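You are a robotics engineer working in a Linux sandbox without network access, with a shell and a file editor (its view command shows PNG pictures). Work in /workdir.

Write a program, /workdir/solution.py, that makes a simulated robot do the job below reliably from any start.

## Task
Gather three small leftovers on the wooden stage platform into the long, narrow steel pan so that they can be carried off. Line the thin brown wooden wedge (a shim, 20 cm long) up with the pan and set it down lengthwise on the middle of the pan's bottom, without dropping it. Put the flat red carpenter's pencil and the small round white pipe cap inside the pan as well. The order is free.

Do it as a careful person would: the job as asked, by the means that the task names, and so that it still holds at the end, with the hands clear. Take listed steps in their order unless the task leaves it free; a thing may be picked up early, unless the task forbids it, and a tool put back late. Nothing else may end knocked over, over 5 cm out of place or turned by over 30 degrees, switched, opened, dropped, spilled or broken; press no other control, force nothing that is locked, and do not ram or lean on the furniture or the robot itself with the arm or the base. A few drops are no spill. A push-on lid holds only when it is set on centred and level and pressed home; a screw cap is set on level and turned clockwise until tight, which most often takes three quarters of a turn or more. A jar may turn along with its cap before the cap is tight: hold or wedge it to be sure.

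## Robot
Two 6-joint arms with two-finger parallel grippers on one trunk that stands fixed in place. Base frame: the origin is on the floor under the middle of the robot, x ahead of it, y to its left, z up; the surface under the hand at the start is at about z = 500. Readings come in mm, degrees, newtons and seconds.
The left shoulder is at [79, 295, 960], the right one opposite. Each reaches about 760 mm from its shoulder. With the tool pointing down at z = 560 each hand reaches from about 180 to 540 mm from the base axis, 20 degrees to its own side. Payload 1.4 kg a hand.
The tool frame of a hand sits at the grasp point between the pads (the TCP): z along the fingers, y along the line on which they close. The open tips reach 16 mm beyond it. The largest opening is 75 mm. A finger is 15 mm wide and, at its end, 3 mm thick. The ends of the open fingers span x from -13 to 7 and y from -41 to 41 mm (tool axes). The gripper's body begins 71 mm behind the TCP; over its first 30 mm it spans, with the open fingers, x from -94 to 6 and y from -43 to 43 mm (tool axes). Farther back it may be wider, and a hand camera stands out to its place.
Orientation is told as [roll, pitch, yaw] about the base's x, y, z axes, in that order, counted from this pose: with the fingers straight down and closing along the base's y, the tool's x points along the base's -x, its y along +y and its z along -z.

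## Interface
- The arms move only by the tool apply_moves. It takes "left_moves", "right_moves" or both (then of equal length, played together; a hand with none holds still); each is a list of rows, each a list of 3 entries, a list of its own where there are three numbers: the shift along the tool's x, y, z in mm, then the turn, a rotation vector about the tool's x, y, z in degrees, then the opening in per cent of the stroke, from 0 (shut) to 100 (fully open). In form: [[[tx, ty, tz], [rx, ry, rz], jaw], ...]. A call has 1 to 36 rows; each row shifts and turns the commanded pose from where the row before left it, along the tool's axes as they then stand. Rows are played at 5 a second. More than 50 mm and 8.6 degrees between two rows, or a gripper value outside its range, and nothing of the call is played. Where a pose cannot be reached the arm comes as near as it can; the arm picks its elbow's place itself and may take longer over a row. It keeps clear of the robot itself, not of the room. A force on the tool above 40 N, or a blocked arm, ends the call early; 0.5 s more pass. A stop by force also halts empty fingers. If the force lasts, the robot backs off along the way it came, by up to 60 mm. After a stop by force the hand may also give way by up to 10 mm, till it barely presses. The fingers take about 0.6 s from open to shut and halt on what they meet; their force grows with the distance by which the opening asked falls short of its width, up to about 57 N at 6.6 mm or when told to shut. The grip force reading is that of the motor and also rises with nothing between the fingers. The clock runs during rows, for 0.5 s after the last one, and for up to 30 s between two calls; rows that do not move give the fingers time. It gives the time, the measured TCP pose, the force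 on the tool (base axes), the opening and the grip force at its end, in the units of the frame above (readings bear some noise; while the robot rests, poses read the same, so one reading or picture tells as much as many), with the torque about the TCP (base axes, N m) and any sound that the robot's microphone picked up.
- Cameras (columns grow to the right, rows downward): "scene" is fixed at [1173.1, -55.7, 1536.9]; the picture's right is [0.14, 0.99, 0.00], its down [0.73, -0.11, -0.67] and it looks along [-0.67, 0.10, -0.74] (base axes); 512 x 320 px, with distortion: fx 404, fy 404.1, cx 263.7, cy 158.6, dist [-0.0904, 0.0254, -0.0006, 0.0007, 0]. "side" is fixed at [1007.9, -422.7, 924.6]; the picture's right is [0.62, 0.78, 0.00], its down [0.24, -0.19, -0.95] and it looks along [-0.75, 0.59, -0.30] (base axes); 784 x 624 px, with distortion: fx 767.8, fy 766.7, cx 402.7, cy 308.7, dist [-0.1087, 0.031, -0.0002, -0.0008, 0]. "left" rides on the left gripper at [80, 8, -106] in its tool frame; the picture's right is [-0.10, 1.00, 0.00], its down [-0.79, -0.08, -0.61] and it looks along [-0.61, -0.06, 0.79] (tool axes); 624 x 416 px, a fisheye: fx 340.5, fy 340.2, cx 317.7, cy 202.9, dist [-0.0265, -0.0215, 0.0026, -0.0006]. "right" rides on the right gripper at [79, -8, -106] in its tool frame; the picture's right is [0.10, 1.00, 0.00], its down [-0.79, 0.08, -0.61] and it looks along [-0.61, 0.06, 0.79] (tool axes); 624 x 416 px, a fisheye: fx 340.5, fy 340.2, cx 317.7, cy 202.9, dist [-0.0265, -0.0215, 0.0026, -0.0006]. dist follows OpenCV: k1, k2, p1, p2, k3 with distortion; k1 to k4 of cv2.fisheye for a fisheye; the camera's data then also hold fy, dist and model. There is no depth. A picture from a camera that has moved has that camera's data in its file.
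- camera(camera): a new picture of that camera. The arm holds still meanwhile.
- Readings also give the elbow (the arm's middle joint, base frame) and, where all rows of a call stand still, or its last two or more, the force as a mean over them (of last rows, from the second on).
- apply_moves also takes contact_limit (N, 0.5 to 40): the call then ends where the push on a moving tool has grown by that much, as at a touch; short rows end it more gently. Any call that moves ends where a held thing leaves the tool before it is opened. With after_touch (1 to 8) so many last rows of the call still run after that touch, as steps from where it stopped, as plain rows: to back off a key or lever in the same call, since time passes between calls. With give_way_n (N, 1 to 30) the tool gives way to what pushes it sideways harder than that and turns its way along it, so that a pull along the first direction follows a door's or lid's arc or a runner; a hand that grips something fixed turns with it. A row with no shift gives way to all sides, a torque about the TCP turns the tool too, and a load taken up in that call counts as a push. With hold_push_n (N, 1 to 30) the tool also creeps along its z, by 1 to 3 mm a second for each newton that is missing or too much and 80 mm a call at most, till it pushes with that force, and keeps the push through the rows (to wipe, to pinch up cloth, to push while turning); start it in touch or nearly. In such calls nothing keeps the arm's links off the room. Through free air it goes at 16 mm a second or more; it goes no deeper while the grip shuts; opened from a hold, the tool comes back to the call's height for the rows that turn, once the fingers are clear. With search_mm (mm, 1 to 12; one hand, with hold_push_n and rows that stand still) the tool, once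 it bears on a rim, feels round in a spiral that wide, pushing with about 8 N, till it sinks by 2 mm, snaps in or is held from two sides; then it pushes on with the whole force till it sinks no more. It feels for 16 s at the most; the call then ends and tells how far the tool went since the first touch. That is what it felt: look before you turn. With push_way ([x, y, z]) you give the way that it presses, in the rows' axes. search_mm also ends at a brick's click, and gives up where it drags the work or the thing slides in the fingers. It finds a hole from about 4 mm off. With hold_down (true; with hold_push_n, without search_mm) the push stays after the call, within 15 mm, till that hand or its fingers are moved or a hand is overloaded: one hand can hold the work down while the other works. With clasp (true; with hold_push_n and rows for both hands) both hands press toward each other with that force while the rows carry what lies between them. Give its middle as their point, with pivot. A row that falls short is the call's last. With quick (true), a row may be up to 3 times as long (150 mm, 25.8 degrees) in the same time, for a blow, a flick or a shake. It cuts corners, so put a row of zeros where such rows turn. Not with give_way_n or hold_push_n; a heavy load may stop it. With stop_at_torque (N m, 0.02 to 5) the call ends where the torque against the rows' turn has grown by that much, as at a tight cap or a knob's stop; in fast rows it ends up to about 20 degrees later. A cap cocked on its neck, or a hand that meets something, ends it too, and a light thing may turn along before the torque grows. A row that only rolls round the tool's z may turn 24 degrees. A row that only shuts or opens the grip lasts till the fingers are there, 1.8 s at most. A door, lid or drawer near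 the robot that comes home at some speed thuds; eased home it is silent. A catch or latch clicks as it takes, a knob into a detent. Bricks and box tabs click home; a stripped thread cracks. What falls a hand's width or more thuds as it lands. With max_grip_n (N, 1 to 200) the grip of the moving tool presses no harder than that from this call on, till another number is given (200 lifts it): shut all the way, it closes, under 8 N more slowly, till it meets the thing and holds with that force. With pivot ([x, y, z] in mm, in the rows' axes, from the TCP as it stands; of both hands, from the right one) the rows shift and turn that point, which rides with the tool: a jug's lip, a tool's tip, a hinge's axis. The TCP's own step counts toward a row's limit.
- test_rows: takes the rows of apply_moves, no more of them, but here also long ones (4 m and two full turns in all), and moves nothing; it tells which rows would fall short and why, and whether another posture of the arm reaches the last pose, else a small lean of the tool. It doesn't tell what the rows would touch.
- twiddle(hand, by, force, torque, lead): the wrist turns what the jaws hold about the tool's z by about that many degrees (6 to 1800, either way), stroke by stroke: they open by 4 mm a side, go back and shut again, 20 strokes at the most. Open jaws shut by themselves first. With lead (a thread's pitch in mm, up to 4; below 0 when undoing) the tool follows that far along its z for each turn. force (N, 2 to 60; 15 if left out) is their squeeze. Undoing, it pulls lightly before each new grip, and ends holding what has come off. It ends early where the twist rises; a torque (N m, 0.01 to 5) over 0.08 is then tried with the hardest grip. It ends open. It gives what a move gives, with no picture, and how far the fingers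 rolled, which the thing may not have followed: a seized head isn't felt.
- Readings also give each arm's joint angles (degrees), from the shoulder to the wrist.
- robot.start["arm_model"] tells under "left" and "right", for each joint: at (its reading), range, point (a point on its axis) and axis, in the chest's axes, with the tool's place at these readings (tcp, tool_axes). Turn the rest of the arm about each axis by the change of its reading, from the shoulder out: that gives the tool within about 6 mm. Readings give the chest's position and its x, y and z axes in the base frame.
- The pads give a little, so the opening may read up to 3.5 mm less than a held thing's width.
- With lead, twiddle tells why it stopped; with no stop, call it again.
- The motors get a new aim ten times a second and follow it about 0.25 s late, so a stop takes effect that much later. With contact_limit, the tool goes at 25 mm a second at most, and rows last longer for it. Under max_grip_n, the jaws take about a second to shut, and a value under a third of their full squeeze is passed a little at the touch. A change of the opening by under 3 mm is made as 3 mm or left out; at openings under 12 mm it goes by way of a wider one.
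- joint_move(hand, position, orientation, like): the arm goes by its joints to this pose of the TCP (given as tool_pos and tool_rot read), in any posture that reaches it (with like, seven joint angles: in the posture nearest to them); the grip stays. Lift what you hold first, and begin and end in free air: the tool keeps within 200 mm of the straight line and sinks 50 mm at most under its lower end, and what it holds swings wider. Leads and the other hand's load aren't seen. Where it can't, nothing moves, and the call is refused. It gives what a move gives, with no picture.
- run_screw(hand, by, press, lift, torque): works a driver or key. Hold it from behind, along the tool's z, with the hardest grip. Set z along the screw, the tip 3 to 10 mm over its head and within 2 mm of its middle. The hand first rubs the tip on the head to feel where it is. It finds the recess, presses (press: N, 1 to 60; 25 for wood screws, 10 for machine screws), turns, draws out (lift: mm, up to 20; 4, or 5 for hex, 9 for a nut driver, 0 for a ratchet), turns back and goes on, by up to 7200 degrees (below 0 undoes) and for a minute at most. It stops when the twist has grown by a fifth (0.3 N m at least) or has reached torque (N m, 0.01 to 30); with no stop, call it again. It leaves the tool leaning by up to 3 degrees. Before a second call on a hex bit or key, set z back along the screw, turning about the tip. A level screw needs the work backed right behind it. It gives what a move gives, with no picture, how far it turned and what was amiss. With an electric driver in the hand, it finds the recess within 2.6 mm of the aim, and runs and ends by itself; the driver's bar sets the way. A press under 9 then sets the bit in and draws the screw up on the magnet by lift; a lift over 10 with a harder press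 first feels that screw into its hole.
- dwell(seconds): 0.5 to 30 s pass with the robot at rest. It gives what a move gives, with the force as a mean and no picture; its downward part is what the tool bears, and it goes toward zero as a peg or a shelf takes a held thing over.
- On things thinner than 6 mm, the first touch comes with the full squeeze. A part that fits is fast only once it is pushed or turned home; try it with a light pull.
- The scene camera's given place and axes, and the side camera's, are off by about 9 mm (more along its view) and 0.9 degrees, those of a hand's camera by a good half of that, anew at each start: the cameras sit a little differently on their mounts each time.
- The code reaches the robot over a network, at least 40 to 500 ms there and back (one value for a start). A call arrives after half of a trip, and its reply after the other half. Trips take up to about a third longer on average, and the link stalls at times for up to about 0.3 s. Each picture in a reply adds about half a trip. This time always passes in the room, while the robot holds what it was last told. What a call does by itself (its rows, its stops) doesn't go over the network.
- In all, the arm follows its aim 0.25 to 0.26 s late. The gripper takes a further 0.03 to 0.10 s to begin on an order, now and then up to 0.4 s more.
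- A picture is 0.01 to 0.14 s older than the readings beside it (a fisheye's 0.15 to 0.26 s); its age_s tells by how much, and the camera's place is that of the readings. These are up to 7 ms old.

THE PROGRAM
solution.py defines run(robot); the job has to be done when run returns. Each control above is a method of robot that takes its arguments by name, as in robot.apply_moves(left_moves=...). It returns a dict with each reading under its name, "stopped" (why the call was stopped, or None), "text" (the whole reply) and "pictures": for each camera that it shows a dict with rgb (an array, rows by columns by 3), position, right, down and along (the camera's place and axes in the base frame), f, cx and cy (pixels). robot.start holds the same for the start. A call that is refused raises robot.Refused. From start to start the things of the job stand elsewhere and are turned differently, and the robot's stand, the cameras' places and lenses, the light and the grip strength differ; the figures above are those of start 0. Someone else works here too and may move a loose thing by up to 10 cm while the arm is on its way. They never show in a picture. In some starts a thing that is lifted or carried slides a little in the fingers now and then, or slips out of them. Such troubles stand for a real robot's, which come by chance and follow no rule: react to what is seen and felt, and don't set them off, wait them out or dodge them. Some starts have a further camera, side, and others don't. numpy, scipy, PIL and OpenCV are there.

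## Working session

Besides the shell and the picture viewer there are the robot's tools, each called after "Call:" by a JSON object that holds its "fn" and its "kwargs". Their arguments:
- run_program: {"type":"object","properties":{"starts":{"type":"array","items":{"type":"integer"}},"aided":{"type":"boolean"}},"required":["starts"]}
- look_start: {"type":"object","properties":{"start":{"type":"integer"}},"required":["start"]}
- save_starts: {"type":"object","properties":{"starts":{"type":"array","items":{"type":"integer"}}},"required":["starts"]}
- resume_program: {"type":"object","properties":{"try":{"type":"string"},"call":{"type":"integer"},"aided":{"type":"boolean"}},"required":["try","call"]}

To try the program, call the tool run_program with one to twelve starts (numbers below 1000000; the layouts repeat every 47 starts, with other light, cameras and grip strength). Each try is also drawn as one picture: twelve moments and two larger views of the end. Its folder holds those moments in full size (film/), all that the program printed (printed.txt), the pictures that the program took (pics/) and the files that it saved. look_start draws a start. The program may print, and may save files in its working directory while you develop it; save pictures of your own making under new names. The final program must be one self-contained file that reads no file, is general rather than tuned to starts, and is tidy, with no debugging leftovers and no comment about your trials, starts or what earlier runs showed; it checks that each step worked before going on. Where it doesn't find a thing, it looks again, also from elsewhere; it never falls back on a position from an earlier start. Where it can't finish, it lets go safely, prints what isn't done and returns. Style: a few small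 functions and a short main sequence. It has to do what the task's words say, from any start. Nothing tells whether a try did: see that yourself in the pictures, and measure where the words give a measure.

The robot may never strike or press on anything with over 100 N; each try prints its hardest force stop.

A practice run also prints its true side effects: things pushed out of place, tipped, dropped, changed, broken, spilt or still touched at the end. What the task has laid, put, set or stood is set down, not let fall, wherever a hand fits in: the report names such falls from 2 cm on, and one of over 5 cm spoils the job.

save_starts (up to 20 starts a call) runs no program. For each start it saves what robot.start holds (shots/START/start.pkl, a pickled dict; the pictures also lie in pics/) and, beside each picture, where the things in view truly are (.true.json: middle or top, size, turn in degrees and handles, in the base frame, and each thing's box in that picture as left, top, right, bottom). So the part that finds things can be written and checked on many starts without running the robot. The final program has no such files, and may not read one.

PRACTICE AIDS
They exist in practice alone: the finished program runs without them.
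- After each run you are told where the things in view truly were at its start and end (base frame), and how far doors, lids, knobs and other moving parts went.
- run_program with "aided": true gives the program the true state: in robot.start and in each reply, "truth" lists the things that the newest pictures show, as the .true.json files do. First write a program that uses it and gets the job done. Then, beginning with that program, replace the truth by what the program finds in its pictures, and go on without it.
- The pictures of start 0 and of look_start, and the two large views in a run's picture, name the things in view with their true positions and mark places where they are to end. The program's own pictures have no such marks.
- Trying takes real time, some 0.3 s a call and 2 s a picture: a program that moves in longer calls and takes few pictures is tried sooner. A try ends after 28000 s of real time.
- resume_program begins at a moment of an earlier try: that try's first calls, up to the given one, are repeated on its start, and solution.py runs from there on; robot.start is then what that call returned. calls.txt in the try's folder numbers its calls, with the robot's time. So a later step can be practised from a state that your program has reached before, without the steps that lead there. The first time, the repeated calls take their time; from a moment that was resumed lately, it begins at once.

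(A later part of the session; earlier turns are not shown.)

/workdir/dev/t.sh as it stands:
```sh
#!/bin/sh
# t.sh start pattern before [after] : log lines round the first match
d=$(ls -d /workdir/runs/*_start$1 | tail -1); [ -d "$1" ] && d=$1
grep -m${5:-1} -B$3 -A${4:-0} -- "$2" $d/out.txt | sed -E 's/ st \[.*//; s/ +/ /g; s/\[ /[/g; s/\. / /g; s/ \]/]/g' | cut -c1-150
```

Call:
{"fn": "run_program", "kwargs": {"starts": [33,34,36,37,38,39,40,41,42,43,44,45], "aided": true}}

```text
start 33: the program ran to its end; ended at 829 s after 417 calls; force stops 0; side effects: none; picture: runs/018_start33/film.png
truly, at the start (base frame, mm): cedar shim middle [570.0, 1.0, 504.0], turned -78.0 degrees; mud pan top [530.0, 180.0, 504.0], turned 180.0 degrees; carpenter pencil middle [418.0, -59.0, 504.0], turned 163.0 degrees; mud pan middle [530.0, 180.0, 539.0], turned 180.0 degrees; pipe cap middle [674.0, 27.0, 518.0], turned -127.0 degrees; drink cup lid middle [450.0, 350.0, 663.0], turned 160.0 degrees; iced drink cup middle [450.0, 350.0, 580.0], turned 160.0 degrees
truly, at the end (base frame, mm): cedar shim middle [540.0, 180.0, 508.0], turned 1.0 degrees; mud pan top [529.0, 180.0, 504.0], turned -178.0 degrees; carpenter pencil middle [583.0, 184.0, 515.0], turned 1.0 degrees; mud pan middle [529.0, 180.0, 539.0], turned -178.0 degrees; pipe cap middle [447.0, 183.0, 524.0], turned -26.0 degrees; drink cup lid middle [450.0, 350.0, 663.0], turned 160.0 degrees; iced drink cup middle [450.0, 350.0, 580.0], turned 160.0 degrees; nail box middle [460.0, 550.0, 535.0], turned -163.0 degrees
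bring: the fingers missed the shim
bring: the fingers missed the shim
drawn shim
END calls 417 real 1201 cpu 101 shim seen [51.1 -1.7] -1.2 true [-11.    0.4   8. ] -1.0

start 34: the program ran to its end; ended at 287 s after 140 calls; force stops 0; side effects: none; picture: runs/018_start34/film.png
truly, at the start (base frame, mm): cedar shim middle [354.0, 90.0, 504.0], turned -2.0 degrees; mud pan top [378.0, 188.0, 504.0], turned -180.0 degrees; carpenter pencil middle [460.0, -41.0, 504.0], turned -84.0 degrees; mud pan middle [378.0, 188.0, 539.0], turned -180.0 degrees; pipe cap middle [599.0, 55.0, 518.0], turned -140.0 degrees; drink cup lid middle [350.0, 400.0, 663.0], turned 160.0 degrees; iced drink cup middle [350.0, 400.0, 580.0], turned 160.0 degrees
truly, at the end (base frame, mm): cedar shim middle [378.0, 191.0, 508.0], turned 0.0 degrees; mud pan top [378.0, 189.0, 504.0], turned -180.0 degrees; carpenter pencil middle [433.0, 191.0, 515.0], turned 0.0 degrees; mud pan middle [378.0, 189.0, 539.0], turned -180.0 degrees; pipe cap middle [297.0, 197.0, 525.0], turned 119.0 degrees; drink cup lid middle [350.0, 400.0, 663.0], turned 160.0 degrees; iced drink cup middle [350.0, 400.0, 580.0], turned 160.0 degrees; nail box middle [360.0, 600.0, 535.0], turned -163.0 degrees
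truly, parts that move: battery lamp battery latch turns from 0 (shut) to 50 (open) degrees: 0 at the start, 0 to 0 on the way, 0 at the end; battery lamp power button slides from 0 (shut) to 4 (open) mm: -0 at the start, -0 to -0 on the way, -0 at the end
END calls 140 real 411 cpu 30 shim seen [46.9 16.3] 0.5 true [ 0. -2.  8.] 0.0

start 36: the program ran to its end; ended at 312 s after 173 calls; force stops 0; side effects: none; picture: runs/018_start36/film.png
truly, at the start (base frame, mm): cedar shim middle [375.0, 15.0, 504.0], turned -158.0 degrees; mud pan top [426.0, 176.0, 504.0], turned -3.0 degrees; carpenter pencil middle [573.0, -134.0, 504.0], turned 124.0 degrees; mud pan middle [426.0, 176.0, 539.0], turned -3.0 degrees; pipe cap middle [551.0, 35.0, 518.0], turned 156.0 degrees; drink cup lid middle [400.0, 350.0, 663.0], turned 160.0 degrees; iced drink cup middle [400.0, 350.0, 580.0], turned 160.0 degrees; baseboard offcut middle [680.0, 200.0, 506.0], turned 177.0 degrees; nail box middle [410.0, 550.0, 535.0], turned -163.0 degrees
truly, at the end (base frame, mm): cedar shim middle [424.0, 174.0, 508.0], turned 175.0 degrees; mud pan top [426.0, 176.0, 504.0], turned -3.0 degrees; carpenter pencil middle [476.0, 173.0, 511.0], turned -4.0 degrees; mud pan middle [426.0, 176.0, 539.0], turned -3.0 degrees; pipe cap middle [339.0, 187.0, 531.0], turned 128.0 degrees; drink cup lid middle [400.0, 350.0, 663.0], turned 160.0 degrees; iced drink cup middle [400.0, 350.0, 580.0], turned 160.0 degrees; nail box middle [410.0, 550.0, 535.0], turned -163.0 degrees
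END calls 173 real 460 cpu 37 shim seen [38.4 -3.6] -2.2 true [-1.9 -2.1  8. ] -2.0

start 37: the program ran to its end; ended at 472 s after 230 calls; force stops 0; side effects: mud pan was pushed out of place; picture: runs/018_start37/film.png
truly, at the start (base frame, mm): cedar shim middle [549.0, 23.0, 504.0], turned -26.0 degrees; mud pan top [483.0, 167.0, 504.0], turned 175.0 degrees; carpenter pencil middle [486.0, -144.0, 504.0], turned 2.0 degrees; mud pan middle [483.0, 167.0, 539.0], turned 175.0 degrees; pipe cap middle [568.0, -78.0, 518.0], turned -93.0 degrees; drink cup lid middle [450.0, 350.0, 663.0], turned 160.0 degrees; iced drink cup middle [450.0, 350.0, 580.0], turned 160.0 degrees
truly, at the end (base frame, mm): cedar shim middle [422.0, 186.0, 508.0], turned -4.0 degrees; mud pan top [418.0, 185.0, 504.0], turned 177.0 degrees; carpenter pencil middle [389.0, 189.0, 512.0], turned -3.0 degrees; mud pan middle [418.0, 185.0, 539.0], turned 177.0 degrees; pipe cap middle [504.0, 181.0, 530.0], turned -87.0 degrees; drink cup lid middle [450.0, 350.0, 663.0], turned 160.0 degrees; iced drink cup middle [450.0, 350.0, 580.0], turned 160.0 degrees; nail box middle [460.0, 550.0, 535.0], turned -163.0 degrees
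bring: the shim has been moved
survey: the arm fell short
END calls 230 real 666 cpu 52 shim seen [-34.5   0.9] 0.2 true [-3.9 -1.2  8. ] -1.0

start 38: the program ran to its end; ended at 463 s after 228 calls; force stops 0; side effects: none; picture: runs/018_start38/film.png
truly, at the start (base frame, mm): cedar shim middle [338.0, 56.0, 504.0], turned 97.0 degrees; mud pan top [357.0, 250.0, 504.0], turned 5.0 degrees; carpenter pencil middle [497.0, -117.0, 504.0], turned -153.0 degrees; mud pan middle [357.0, 250.0, 539.0], turned 5.0 degrees; pipe cap middle [580.0, 43.0, 518.0], turned 142.0 degrees; drink cup lid middle [350.0, 400.0, 663.0], turned 160.0 degrees; iced drink cup middle [350.0, 400.0, 580.0], turned 160.0 degrees; baseboard offcut middle [630.0, 250.0, 506.0], turned 177.0 degrees; nail box middle [360.0, 600.0, 535.0], turned -163.0 degrees; joint tape roll middle [650.0, 570.0, 526.0], turned -174.0 degrees; building cable middle [649.0, 552.0, 505.0]; lumber offcut middle [700.0, -80.0, 519.0], turned 163.0 degrees
truly, at the end (base frame, mm): cedar shim middle [362.0, 252.0, 508.0], turned -175.0 degrees; mud pan top [357.0, 250.0, 504.0], turned 5.0 degrees; carpenter pencil middle [332.0, 249.0, 514.0], turned 4.0 degrees; mud pan middle [357.0, 250.0, 539.0], turned 5.0 degrees; pipe cap middle [442.0, 259.0, 525.0], turned -91.0 degrees; drink cup lid middle [350.0, 400.0, 663.0], turned 160.0 degrees; iced drink cup middle [350.0, 400.0, 580.0], turned 160.0 degrees; nail box middle [360.0, 600.0, 535.0], turned -163.0 degrees
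truly, parts that move: battery lamp battery latch turns from 0 (shut) to 50 (open) degrees: 0 at the start, 0 to 0 on the way, 0 at the end
bring: the shim has been moved
set_down: the hand has not come down as it should
set_down: the hand has not come down as it should
END calls 228 real 703 cpu 52 shim seen [-39.9   0.3] -0.4 true [5.2 1.6 8. ] 0.0

start 39: the program ran to its end; ended at 313 s after 173 calls; force stops 0; side effects: none; picture: runs/018_start39/film.png
truly, at the start (base frame, mm): cedar shim middle [426.0, 78.0, 504.0], turned 16.0 degrees; mud pan top [472.0, 224.0, 504.0], turned -177.0 degrees; carpenter pencil middle [503.0, -83.0, 504.0], turned 73.0 degrees; mud pan middle [472.0, 224.0, 539.0], turned -177.0 degrees; pipe cap middle [625.0, -127.0, 518.0], turned 111.0 degrees; drink cup lid middle [450.0, 400.0, 663.0], turned 160.0 degrees; iced drink cup middle [450.0, 400.0, 580.0], turned 160.0 degrees
truly, at the end (base frame, mm): cedar shim middle [476.0, 224.0, 508.0], turned 2.0 degrees; mud pan top [472.0, 224.0, 504.0], turned -177.0 degrees; carpenter pencil middle [524.0, 226.0, 515.0], turned 2.0 degrees; mud pan middle [472.0, 224.0, 539.0], turned -177.0 degrees; pipe cap middle [386.0, 221.0, 524.0], turned -40.0 degrees; drink cup lid middle [450.0, 400.0, 663.0], turned 160.0 degrees; iced drink cup middle [450.0, 400.0, 580.0], turned 160.0 degrees
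END calls 173 real 468 cpu 38 shim seen [44.3 -0.9] -0.5 true [-4.   0.2  8. ] -1.0

start 40: the program ran to its end; ended at 255 s after 141 calls; force stops 0; side effects: none; picture: runs/018_start40/film.png
truly, at the start (base frame, mm): cedar shim middle [396.0, 46.0, 504.0], turned -178.0 degrees; mud pan top [469.0, 172.0, 504.0], turned -5.0 degrees; carpenter pencil middle [379.0, -126.0, 504.0], turned 13.0 degrees; mud pan middle [469.0, 172.0, 539.0], turned -5.0 degrees; pipe cap middle [517.0, -24.0, 518.0], turned 64.0 degrees; drink cup lid middle [400.0, 400.0, 663.0], turned 160.0 degrees; iced drink cup middle [400.0, 400.0, 580.0], turned 160.0 degrees
truly, at the end (base frame, mm): cedar shim middle [476.0, 172.0, 508.0], turned 175.0 degrees; mud pan top [469.0, 172.0, 504.0], turned -5.0 degrees; carpenter pencil middle [506.0, 170.0, 512.0], turned 175.0 degrees; mud pan middle [469.0, 172.0, 539.0], turned -5.0 degrees; pipe cap middle [385.0, 184.0, 531.0], turned 140.0 degrees; drink cup lid middle [400.0, 400.0, 663.0], turned 160.0 degrees; iced drink cup middle [400.0, 400.0, 580.0], turned 160.0 degrees; nail box middle [410.0, 600.0, 535.0], turned -163.0 degrees
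END calls 141 real 382 cpu 31 shim seen [44.4  0.2] -0.6 true [7.  0.6 8. ] 0.0

start 41: the program ran to its end; ended at 308 s after 141 calls; force stops 0; side effects: none; picture: runs/018_start41/film.png
truly, at the start (base frame, mm): cedar shim middle [413.0, -26.0, 504.0], turned 126.0 degrees; mud pan top [428.0, 165.0, 504.0], turned 168.0 degrees; carpenter pencil middle [486.0, -167.0, 504.0], turned 17.0 degrees; mud pan middle [428.0, 165.0, 539.0], turned 168.0 degrees; pipe cap middle [555.0, -30.0, 518.0], turned -143.0 degrees; drink cup lid middle [400.0, 350.0, 663.0], turned 160.0 degrees; iced drink cup middle [400.0, 350.0, 580.0], turned 160.0 degrees; nail box middle [410.0, 550.0, 535.0], turned -163.0 degrees; baseboard offcut middle [680.0, 200.0, 506.0], turned 177.0 degrees
truly, at the end (base frame, mm): cedar shim middle [431.0, 165.0, 508.0], turned 168.0 degrees; mud pan top [428.0, 165.0, 504.0], turned 168.0 degrees; carpenter pencil middle [459.0, 159.0, 512.0], turned 168.0 degrees; mud pan middle [428.0, 165.0, 539.0], turned 168.0 degrees; pipe cap middle [346.0, 189.0, 531.0], turned -101.0 degrees; drink cup lid middle [400.0, 350.0, 663.0], turned 160.0 degrees; iced drink cup middle [400.0, 350.0, 580.0], turned 160.0 degrees; nail box middle [410.0, 550.0, 535.0], turned -163.0 degrees
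END calls 141 real 433 cpu 32 shim seen [40.9 -1.3] -0.9 true [-2.9 -0.6  8. ] 0.0

start 42: the program ran to its end; ended at 233 s after 125 calls; force stops 0; side effects: none; picture: runs/018_start42/film.png
truly, at the start (base frame, mm): cedar shim middle [389.0, 100.0, 504.0], turned 158.0 degrees; mud pan top [430.0, 230.0, 504.0], turned 180.0 degrees; carpenter pencil middle [333.0, -129.0, 504.0], turned 157.0 degrees; mud pan middle [430.0, 230.0, 539.0], turned 180.0 degrees; pipe cap middle [382.0, -21.0, 518.0], turned -127.0 degrees; drink cup lid middle [350.0, 400.0, 663.0], turned 160.0 degrees; iced drink cup middle [350.0, 400.0, 580.0], turned 160.0 degrees; baseboard offcut middle [630.0, 250.0, 506.0], turned 177.0 degrees; nail box middle [360.0, 600.0, 535.0], turned -163.0 degrees
truly, at the end (base frame, mm): cedar shim middle [432.0, 231.0, 508.0], turned -180.0 degrees; mud pan top [430.0, 229.0, 504.0], turned -180.0 degrees; carpenter pencil middle [386.0, 230.0, 515.0], turned -180.0 degrees; mud pan middle [430.0, 229.0, 539.0], turned -180.0 degrees; pipe cap middle [505.0, 232.0, 525.0], turned -54.0 degrees; drink cup lid middle [350.0, 400.0, 663.0], turned 160.0 degrees; iced drink cup middle [350.0, 400.0, 580.0], turned 160.0 degrees; nail box middle [360.0, 600.0, 535.0], turned -163.0 degrees
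bring: the cap is not where it was
END calls 125 real 340 cpu 31 shim seen [-51.7   1. ] -1.2 true [-2. -2.  8.] 0.0

start 43: the program ran to its end; ended at 351 s after 190 calls; force stops 0; side effects: none; picture: runs/018_start43/film.png
truly, at the start (base frame, mm): cedar shim middle [431.0, -112.0, 504.0], turned -2.0 degrees; mud pan top [402.0, 106.0, 504.0], turned -7.0 degrees; carpenter pencil middle [447.0, -219.0, 504.0], turned -130.0 degrees; mud pan middle [402.0, 106.0, 539.0], turned -7.0 degrees; pipe cap middle [618.0, -55.0, 518.0], turned 162.0 degrees; drink cup lid middle [400.0, 300.0, 663.0], turned 160.0 degrees; iced drink cup middle [400.0, 300.0, 580.0], turned 160.0 degrees
truly, at the end (base frame, mm): cedar shim middle [409.0, 107.0, 508.0], turned -8.0 degrees; mud pan top [402.0, 107.0, 504.0], turned -8.0 degrees; carpenter pencil middle [436.0, 105.0, 514.0], turned 172.0 degrees; mud pan middle [402.0, 107.0, 539.0], turned -8.0 degrees; pipe cap middle [322.0, 120.0, 524.0], turned -83.0 degrees; drink cup lid middle [400.0, 300.0, 663.0], turned 160.0 degrees; iced drink cup middle [400.0, 300.0, 580.0], turned 160.0 degrees; nail box middle [410.0, 500.0, 535.0], turned -163.0 degrees
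truly, parts that move: battery lamp battery latch turns from 0 (shut) to 50 (open) degrees: 0 at the start, 0 to 0 on the way, 0 at the end
bring: the shim is not where it was
END calls 190 real 514 cpu 43 shim seen [46.   1.3] -0.2 true [6.9 1.  8. ] 0.0

start 44: the program ran to its end; ended at 271 s after 140 calls; force stops 0; side effects: none; picture: runs/018_start44/film.png
truly, at the start (base frame, mm): cedar shim middle [428.0, 116.0, 504.0], turned -169.0 degrees; mud pan top [480.0, 230.0, 504.0], turned -180.0 degrees; carpenter pencil middle [387.0, -57.0, 504.0], turned 100.0 degrees; mud pan middle [480.0, 230.0, 539.0], turned -180.0 degrees; pipe cap middle [598.0, -1.0, 518.0], turned 97.0 degrees; drink cup lid middle [400.0, 400.0, 663.0], turned 160.0 degrees; iced drink cup middle [400.0, 400.0, 580.0], turned 160.0 degrees; nail box middle [410.0, 600.0, 535.0], turned -163.0 degrees; baseboard offcut middle [680.0, 250.0, 506.0], turned 177.0 degrees
truly, at the end (base frame, mm): cedar shim middle [484.0, 230.0, 508.0], turned 179.0 degrees; mud pan top [480.0, 230.0, 504.0], turned -180.0 degrees; carpenter pencil middle [515.0, 232.0, 512.0], turned 179.0 degrees; mud pan middle [480.0, 230.0, 539.0], turned -180.0 degrees; pipe cap middle [396.0, 233.0, 531.0], turned 112.0 degrees; drink cup lid middle [400.0, 400.0, 663.0], turned 160.0 degrees; iced drink cup middle [400.0, 400.0, 580.0], turned 160.0 degrees; nail box middle [410.0, 600.0, 535.0], turned -163.0 degrees
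truly, parts that move: battery lamp battery latch turns from 0 (shut) to 50 (open) degrees: 0 at the start, 0 to 0 on the way, 0 at the end
END calls 140 real 397 cpu 31 shim seen [49.3 -2.1] -1.3 true [-4.  0.  8.] -1.0

start 45: the program ran to its end; ended at 265 s after 141 calls; force stops 0; side effects: none; picture: runs/018_start45/film.png
truly, at the start (base frame, mm): cedar shim middle [381.0, 15.0, 504.0], turned 8.0 degrees; mud pan top [480.0, 130.0, 504.0], turned 180.0 degrees; carpenter pencil middle [398.0, -237.0, 504.0], turned -168.0 degrees; mud pan middle [480.0, 130.0, 539.0], turned 180.0 degrees; pipe cap middle [597.0, -133.0, 518.0], turned -86.0 degrees; drink cup lid middle [400.0, 300.0, 663.0], turned 160.0 degrees; iced drink cup middle [400.0, 300.0, 580.0], turned 160.0 degrees; baseboard offcut middle [680.0, 150.0, 506.0], turned 177.0 degrees
truly, at the end (base frame, mm): cedar shim middle [486.0, 129.0, 508.0], turned 0.0 degrees; mud pan top [480.0, 130.0, 504.0], turned 180.0 degrees; carpenter pencil middle [534.0, 132.0, 515.0], turned -1.0 degrees; mud pan middle [480.0, 130.0, 539.0], turned 180.0 degrees; pipe cap middle [395.0, 128.0, 524.0], turned -26.0 degrees; drink cup lid middle [400.0, 300.0, 663.0], turned 160.0 degrees; iced drink cup middle [400.0, 300.0, 580.0], turned 160.0 degrees; nail box middle [410.0, 500.0, 535.0], turned -163.0 degrees
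END calls 141 real 395 cpu 32 shim seen [47.5 -0.9] 0.1 true [-6.  1.  8.] 0.0
```

```bash
cd /workdir; grep -E "^PLAN|^[a-z]|find pan" runs/018_start37/out.txt | sed -E 's/ +/ /g; s/\[ /[/g; s/\. / /g' | cut -c1-130; sh dev/t.sh 37 "fell short" 22 2
```

```text
 [9] find pan [132 388.] y-5 sc 0.63 err [-2.2 -1.2] 0.0 tz 39
PLAN shim sto left tool [192.4 244.5 15.2 0 -40 -25.5] grip [-5.1 0 15.2] via []
 [42] find pan [88 400.] y-3 sc 0.51 err [-3.2 -1.2] 0.0 tz 39
PLAN shim sto left tool [115.2 398.5 20.1 0 -5 -4.3] grip [-0.7 0 16.1] via []
bring: the shim has been moved
survey: the arm fell short
 [66] find pan [88 400.] y-3 sc 0.47 err [-3.2 -1.2] 0.0 tz 39
PLAN shim sto left tool [114.3 397.9 20.3 0 -10 -4.5] grip [-1.4 0 16.3] via []
 [99] find pan [88 400.] y-3 sc 0.48 err [-3.2 -1.2] 0.0 tz 39
PLAN cap sto right tool [209.9 142.4 28.7 0 -35 0 ] grip [-4.6 0 28.7] via [array([60., 240., 0.])]
 [131] find pan [88 400.] y-3 sc 0.46 err [-3.2 -1.2] 0.0 tz 39
PLAN cap sto left tool [65.9 247.5 29.5 -0 -15 20 ] grip [-2.1 0 29.5] via []
 [163] find pan [68 412.] y-5 sc 0.44 err [-2.9 -7.2] -2.0 tz 39
PLAN pencil sto right tool [120.5 79 16.5 0 -15 1 ] grip [-2.1 0 16.5] via [array([60., 240., 60.])]
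 [196] find pan [68 412.] y-5 sc 0.42 err [-2.9 -7.2] -2.0 tz 39
PLAN pencil sto left tool [59.5 248.7 16.1 0 -5 59.3] grip [-0.7 0 16.1] via []
 [229] find pan [68 412.] y-5 sc 0.43 err [-2.9 -7.2] -2.0 tz 39
 [42] find pencil [122.5 77.5] y0 sc 0.61 err [-0.2 1.9] -2.0 tz 4
 shim seen [31.8 -0.5] -0.7 true [-31.1 0.4 8] -1.0
PLAN shim sto left tool [115.2 398.5 20.1 0 -5 -4.3] grip [-0.7 0 16.1] via []
 [44] to [60.7 402.6 130.1 0 -5 -4.3] miss [-2.9 1.3 6 -0.6 -0.1 -0.4] F [-5.1, 1.8, 4.4]
[45] look left at [53.7 405.6 135.7 -0.6 -4.6 -4.4]
 [45] follow shim d [-0.9 -1.7] -0.2 sc 0.81 err [-0.9 -0.3] -0.5 tz 8
 [46] to [114.2 396.9 100.1 -0 -5 -4.5] miss [-2.2 -4.2 -0.9 0.1 0.1 0.1] F [-4.7, 0.5, 2.7]
 [47] to [114.2 396.9 92.1 -0 -5 -4.5] miss [1.4 0.1 1.1 0.1 -0.2 0.2] F [-4.4, 1.1, 3.2]
 [48] to [114.2 396.9 78.1 -0 -5 -4.5] miss [-0.4 2.6 2.6 0.1 -0.6 -0.1] F [-2.9, 0.6, 2.6]
 [49] to [114.2 396.9 60.1 -0 -5 -4.5] miss [-1.2 1.7 -3.1 0.1 0.1 -0.2] F [-4.8, 2.8, 3.1]
 [49] low miss [-1.3 1.6 -3.1] [-0.1 0.1 0.2] F [-4.8, 2.8, 3.1]
[50] look left at [110.7 396.8 56 0.1 -4.8 -4.8]
 [50] follow shim d [0 -1.7] 0.1 sc 0.81 err [-0.9 -2] -0.4 tz 8
 [50] find shim [145 392.5] y176 sc 0.51 err [29.5 -2.4] 0.0 tz 8
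bring: the shim has been moved
 [51] to [110.7 396.8 155 0.1 -4.8 -4.8] miss [-0.7 0.3 -10.8 0.2 0.8 -0.1] F [5.2, -2.2, -3.5]
 [52] to [-94.3 560.7 353.7 0 0 0] miss [1.7 0.6 4.2 0.1 -0.5 0.3] F [-1.0, -1.0, -1.0]
 [53] to [55 90 340 0 8 0.] miss [-1.5 -2.8 2.5 -0.3 -1.2 0.1] F [-6.4, -2.8, 0.4]
[54] look right at [51.7 87.2 342.4 -0.3 6.9 0.2]
 [55] to [-75.7 -127.7 349.6 0 0 0] miss [2 2.7 -2.7 0.4 1.3 -0] F [4.2, 1.1, -0.3]
 [56] to [130 350 340 0 12 -90.] miss [-4.2 -1.3 0.4 -0.2 -0.4 0.4] F [6.7, -4.2, 0.4]
[57] look left at [132.5 344.5 347.9 1.7 10.3 -88.9]
survey: the arm fell short
 [59] to [-94.1 560.3 354 0 0 0] miss [-1.4 -2.8 2 -0.1 0 0.4] F [2.8, -0.1, -0.1]
 [60] to [45 170 320 0 8 0.] miss [0.4 -3.1 6.8 -0.2 -1.4 0.2] F [-5.6, -2.5, 0.5]
```

```bash
cd /workdir; sh dev/t.sh 38 "not come down" 22 0 ; echo; grep -E "^PLAN|^[a-z]|find shim|jaw" runs/018_start33/out.txt | head -24 | sed -E 's/ +/ /g; s/\[ /[/g; s/\. / /g' | cut -c1-130;  sh dev/t.sh 33 "missed" 9 0
```

```text
 [162] to [61 121.6 73.6 0 5 -120] miss [0.2 -0.6 -0.2 0 0.2 -0] F [-2.3, 4.5, 4.1]
 [163] to [61 121.6 55.6 0 5 -120] miss [0.5 -0.3 -0 -0.1 0.1 0.1] F [-2.8, 4.1, 3.5]
 [163] low miss [0 0.6 -0] [0.1 0.1 -0.1] F [-2.8, 4.1, 3.5]
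[164] look left at [60.8 121.5 54.6 -0.1 5.1 -119.9]
 [164] follow pencil d [0.6 0.3] 0.1 sc 0.74 err [0.8 -1.1] 0.2 tz 4
 [164] find pencil [60 120.] y60 sc 0.64 err [2.8 -1.6] 0.0 tz 4
 [165] to [61.3 121.4 47.6 0 5 -119.8] miss [0.6 -3.1 -0.9 0.2 -0.3 -0.1] F [1.9, -1.9, -1.3]
 [166] to [61.3 121.4 33.6 0 5 -119.8] miss [-1.7 1.6 0.1 -0.3 0.1 -0] F [-2.0, 3.2, 3.7]
 [167] to [61.3 121.4 24.6 0 5 -119.8] miss [1.5 -4.3 0.1 0.3 -0.3 -0.1] F [0.3, 0.0, 1.6]
 [168] low feel miss [2.9 3.2 2.8] [0.4 0.2 0] F [-4.8, 6.4, 7.9]
 [169] jaw 0 -> 13.3 21.7N at [64.9 114.3 18.7 0.3 5 -119.8] F [0.1, -1.5, 3.5]
 [170] to [64.9 114.3 155 0.3 5 -119.8] miss [-3.5 8.4 -19 -0.6 0.4 -0.2] F [1.8, -4.0, -2.7]
 [171] to [68.1 417.7 144.6 0 5 5.7] miss [-3.6 -0.7 1.1 -0.1 0.5 -0.1] F [0.4, -0.5, -1.7]
[172] look left at [68.2 417.7 147.1 -0.2 4.9 5.4]
 [172] held pencil true-est [13.5 -1.5 -4.2] -0.5 {'tilt': 0, 'foot_top_z': [627.0, 635.0]}
 [172] follow pan d [0 1.5] -0.6 sc 0.66 err [-0.8 2.7] 0.1 tz 39
 [173] to [67.9 419.5 109.6 -0 5 5.1] miss [3.9 -1.3 5.2 -0.3 -0.5 0.4] F [-1.3, 0.7, 2.0]
 [174] to [67.9 419.5 90.6 -0 5 5.1] miss [0.1 -1.1 -0.4 -0.2 -0 0.1] F [-1.0, -1.5, 1.6]
 [175] to [67.9 419.5 72.6 -0 5 5.1] miss [2.1 -0.9 0.3 0.1 -0.1 -0.1] F [-1.1, -0.9, 2.0]
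 [176] to [67.9 419.5 56.6 -0 5 5.1] miss [1.6 -0.2 0.1 0 -0.2 -0.2] F [-1.9, 0.7, 3.5]
 [177] to [67.9 419.5 42.6 -0 5 5.1] miss [0.1 0.5 1.5 0.1 0.2 -0.1] F [-1.5, 0.1, 3.3]
 [178] to [67.9 419.5 33.6 -0 5 5.1] miss [1 0.3 7 0.3 1 -0] F [-1.8, 0.5, 10.2]
set_down: the hand has not come down as it should

 [9] find shim [215 220.] y102 sc 0.78 err [0.6 -1.9] 0.0 tz 4
PLAN none shim stowings
 [17] find shim [217.5 212.5] y102 sc 0.50 err [8.5 -1 ] 0.0 tz 4
 [22] jaw 0 -> 0.0 0.1N at [225.4 206.1 22.3 0.5 -43 -38.7] F [-1.4, 0.8, 3.9]
bring: the fingers missed the shim
 [23] jaw 9.0 -> 9.9 0.2N at [225.3 206.5 22.1 0.5 -42.9 -38.7] F [-0.1, 1.0, 4.3]
 [32] find shim [235 227.5] y112 sc 0.73 err [-1.7 -0.1] -1.0 tz 4
PLAN none shim stowings
 [40] find shim [242.5 210 ] y114 sc 0.41 err [17.4 -0 ] 1.0 tz 4
 [45] jaw 0 -> 0.0 32.7N at [249.9 199.3 18.1 0.1 -51.5 -42.6] F [-8.0, 5.4, 9.9]
bring: the fingers missed the shim
 [46] jaw 9.0 -> 9.9 0.0N at [250.5 199 19.3 0 -51.4 -42.5] F [-8.9, 4.1, 10.7]
 [55] find shim [235 222.5] y116 sc 0.68 err [0.1 -0.9] 0.0 tz 4
PLAN none shim stowings
 [63] find shim [242.5 210 ] y116 sc 0.48 err [14.6 0.4] 0.0 tz 4
 [68] jaw 0 -> 33.0 22.4N at [240.8 216.2 14.9 0.3 -46 -39.7] F [1.9, -2.3, 1.2]
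 [70] jaw 42.0 -> 41.8 0.1N at [172.3 216.8 19.1 1.3 -46.4 -39.6] F [2.4, 0.8, -2.8]
drawn shim
 [79] find shim [175 212.5] y142 sc 0.65 err [-1.7 -0.7] 0.0 tz 4
PLAN shim sto left tool [158.3 224.3 16.3 0 -25 -37.2] grip [-23.4 0 16.3] via []
 [87] find shim [185 210.] y142 sc 0.63 err [7.7 3.5] 0.0 tz 4
 [92] jaw 0 -> 33.0 22.0N at [162.3 226.9 17.4 -0.3 -25.3 -37.5] F [-6.3, 3.4, 6.2]
 [103] jaw 42.0 -> 42.2 0.1N at [174.1 401.6 23.6 -0 -26.4 0.3] F [-1.1, 0.0, 3.9]
 [112] find shim [195 400.] y0 sc 0.84 err [2.2 1 ] 0.0 tz 8
 [16] low miss [1.9 -0.8 0.1] [-0 0 -0.] F [-4.7, 3.6, 4.3]
[17] look left at [210.9 214.3 55.5 -0.2 -39.8 -37.8]
 [17] follow shim d [3.6 -0.5] -0.4 sc 0.44 err [10.4 -2.8] -0.1 tz 4
 [17] find shim [217.5 212.5] y102 sc 0.50 err [8.5 -1] 0.0 tz 4
 [18] to [211.4 216.9 47.2 -0 -40 -38.1] miss [-0.5 -0.5 -1.1 -0.2 0.2 0.3] F [-5.0, 3.7, 4.0]
 [19] to [211.4 216.9 33.2 -0 -40 -38.1] miss [1.4 -2.5 1 0.2 -0.3 -0.4] F [2.8, -1.9, -2.6]
 [20] to [211.4 216.9 24.2 -0 -40 -38.1] miss [-0.1 -0.4 -0.3 0.2 -0.1 -0.2] F [-5.2, 3.9, 4.4]
 [21] low feel miss [8.1 -0 1.8] [0.2 -0.6 0.2] F [-0.3, 0.1, 3.9]
 [22] jaw 0 -> 0.0 0.1N at [225.4 206.1 22.3 0.5 -43 -38.7] F [-1.4, 0.8, 3.9]
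bring: the fingers missed the shim
```

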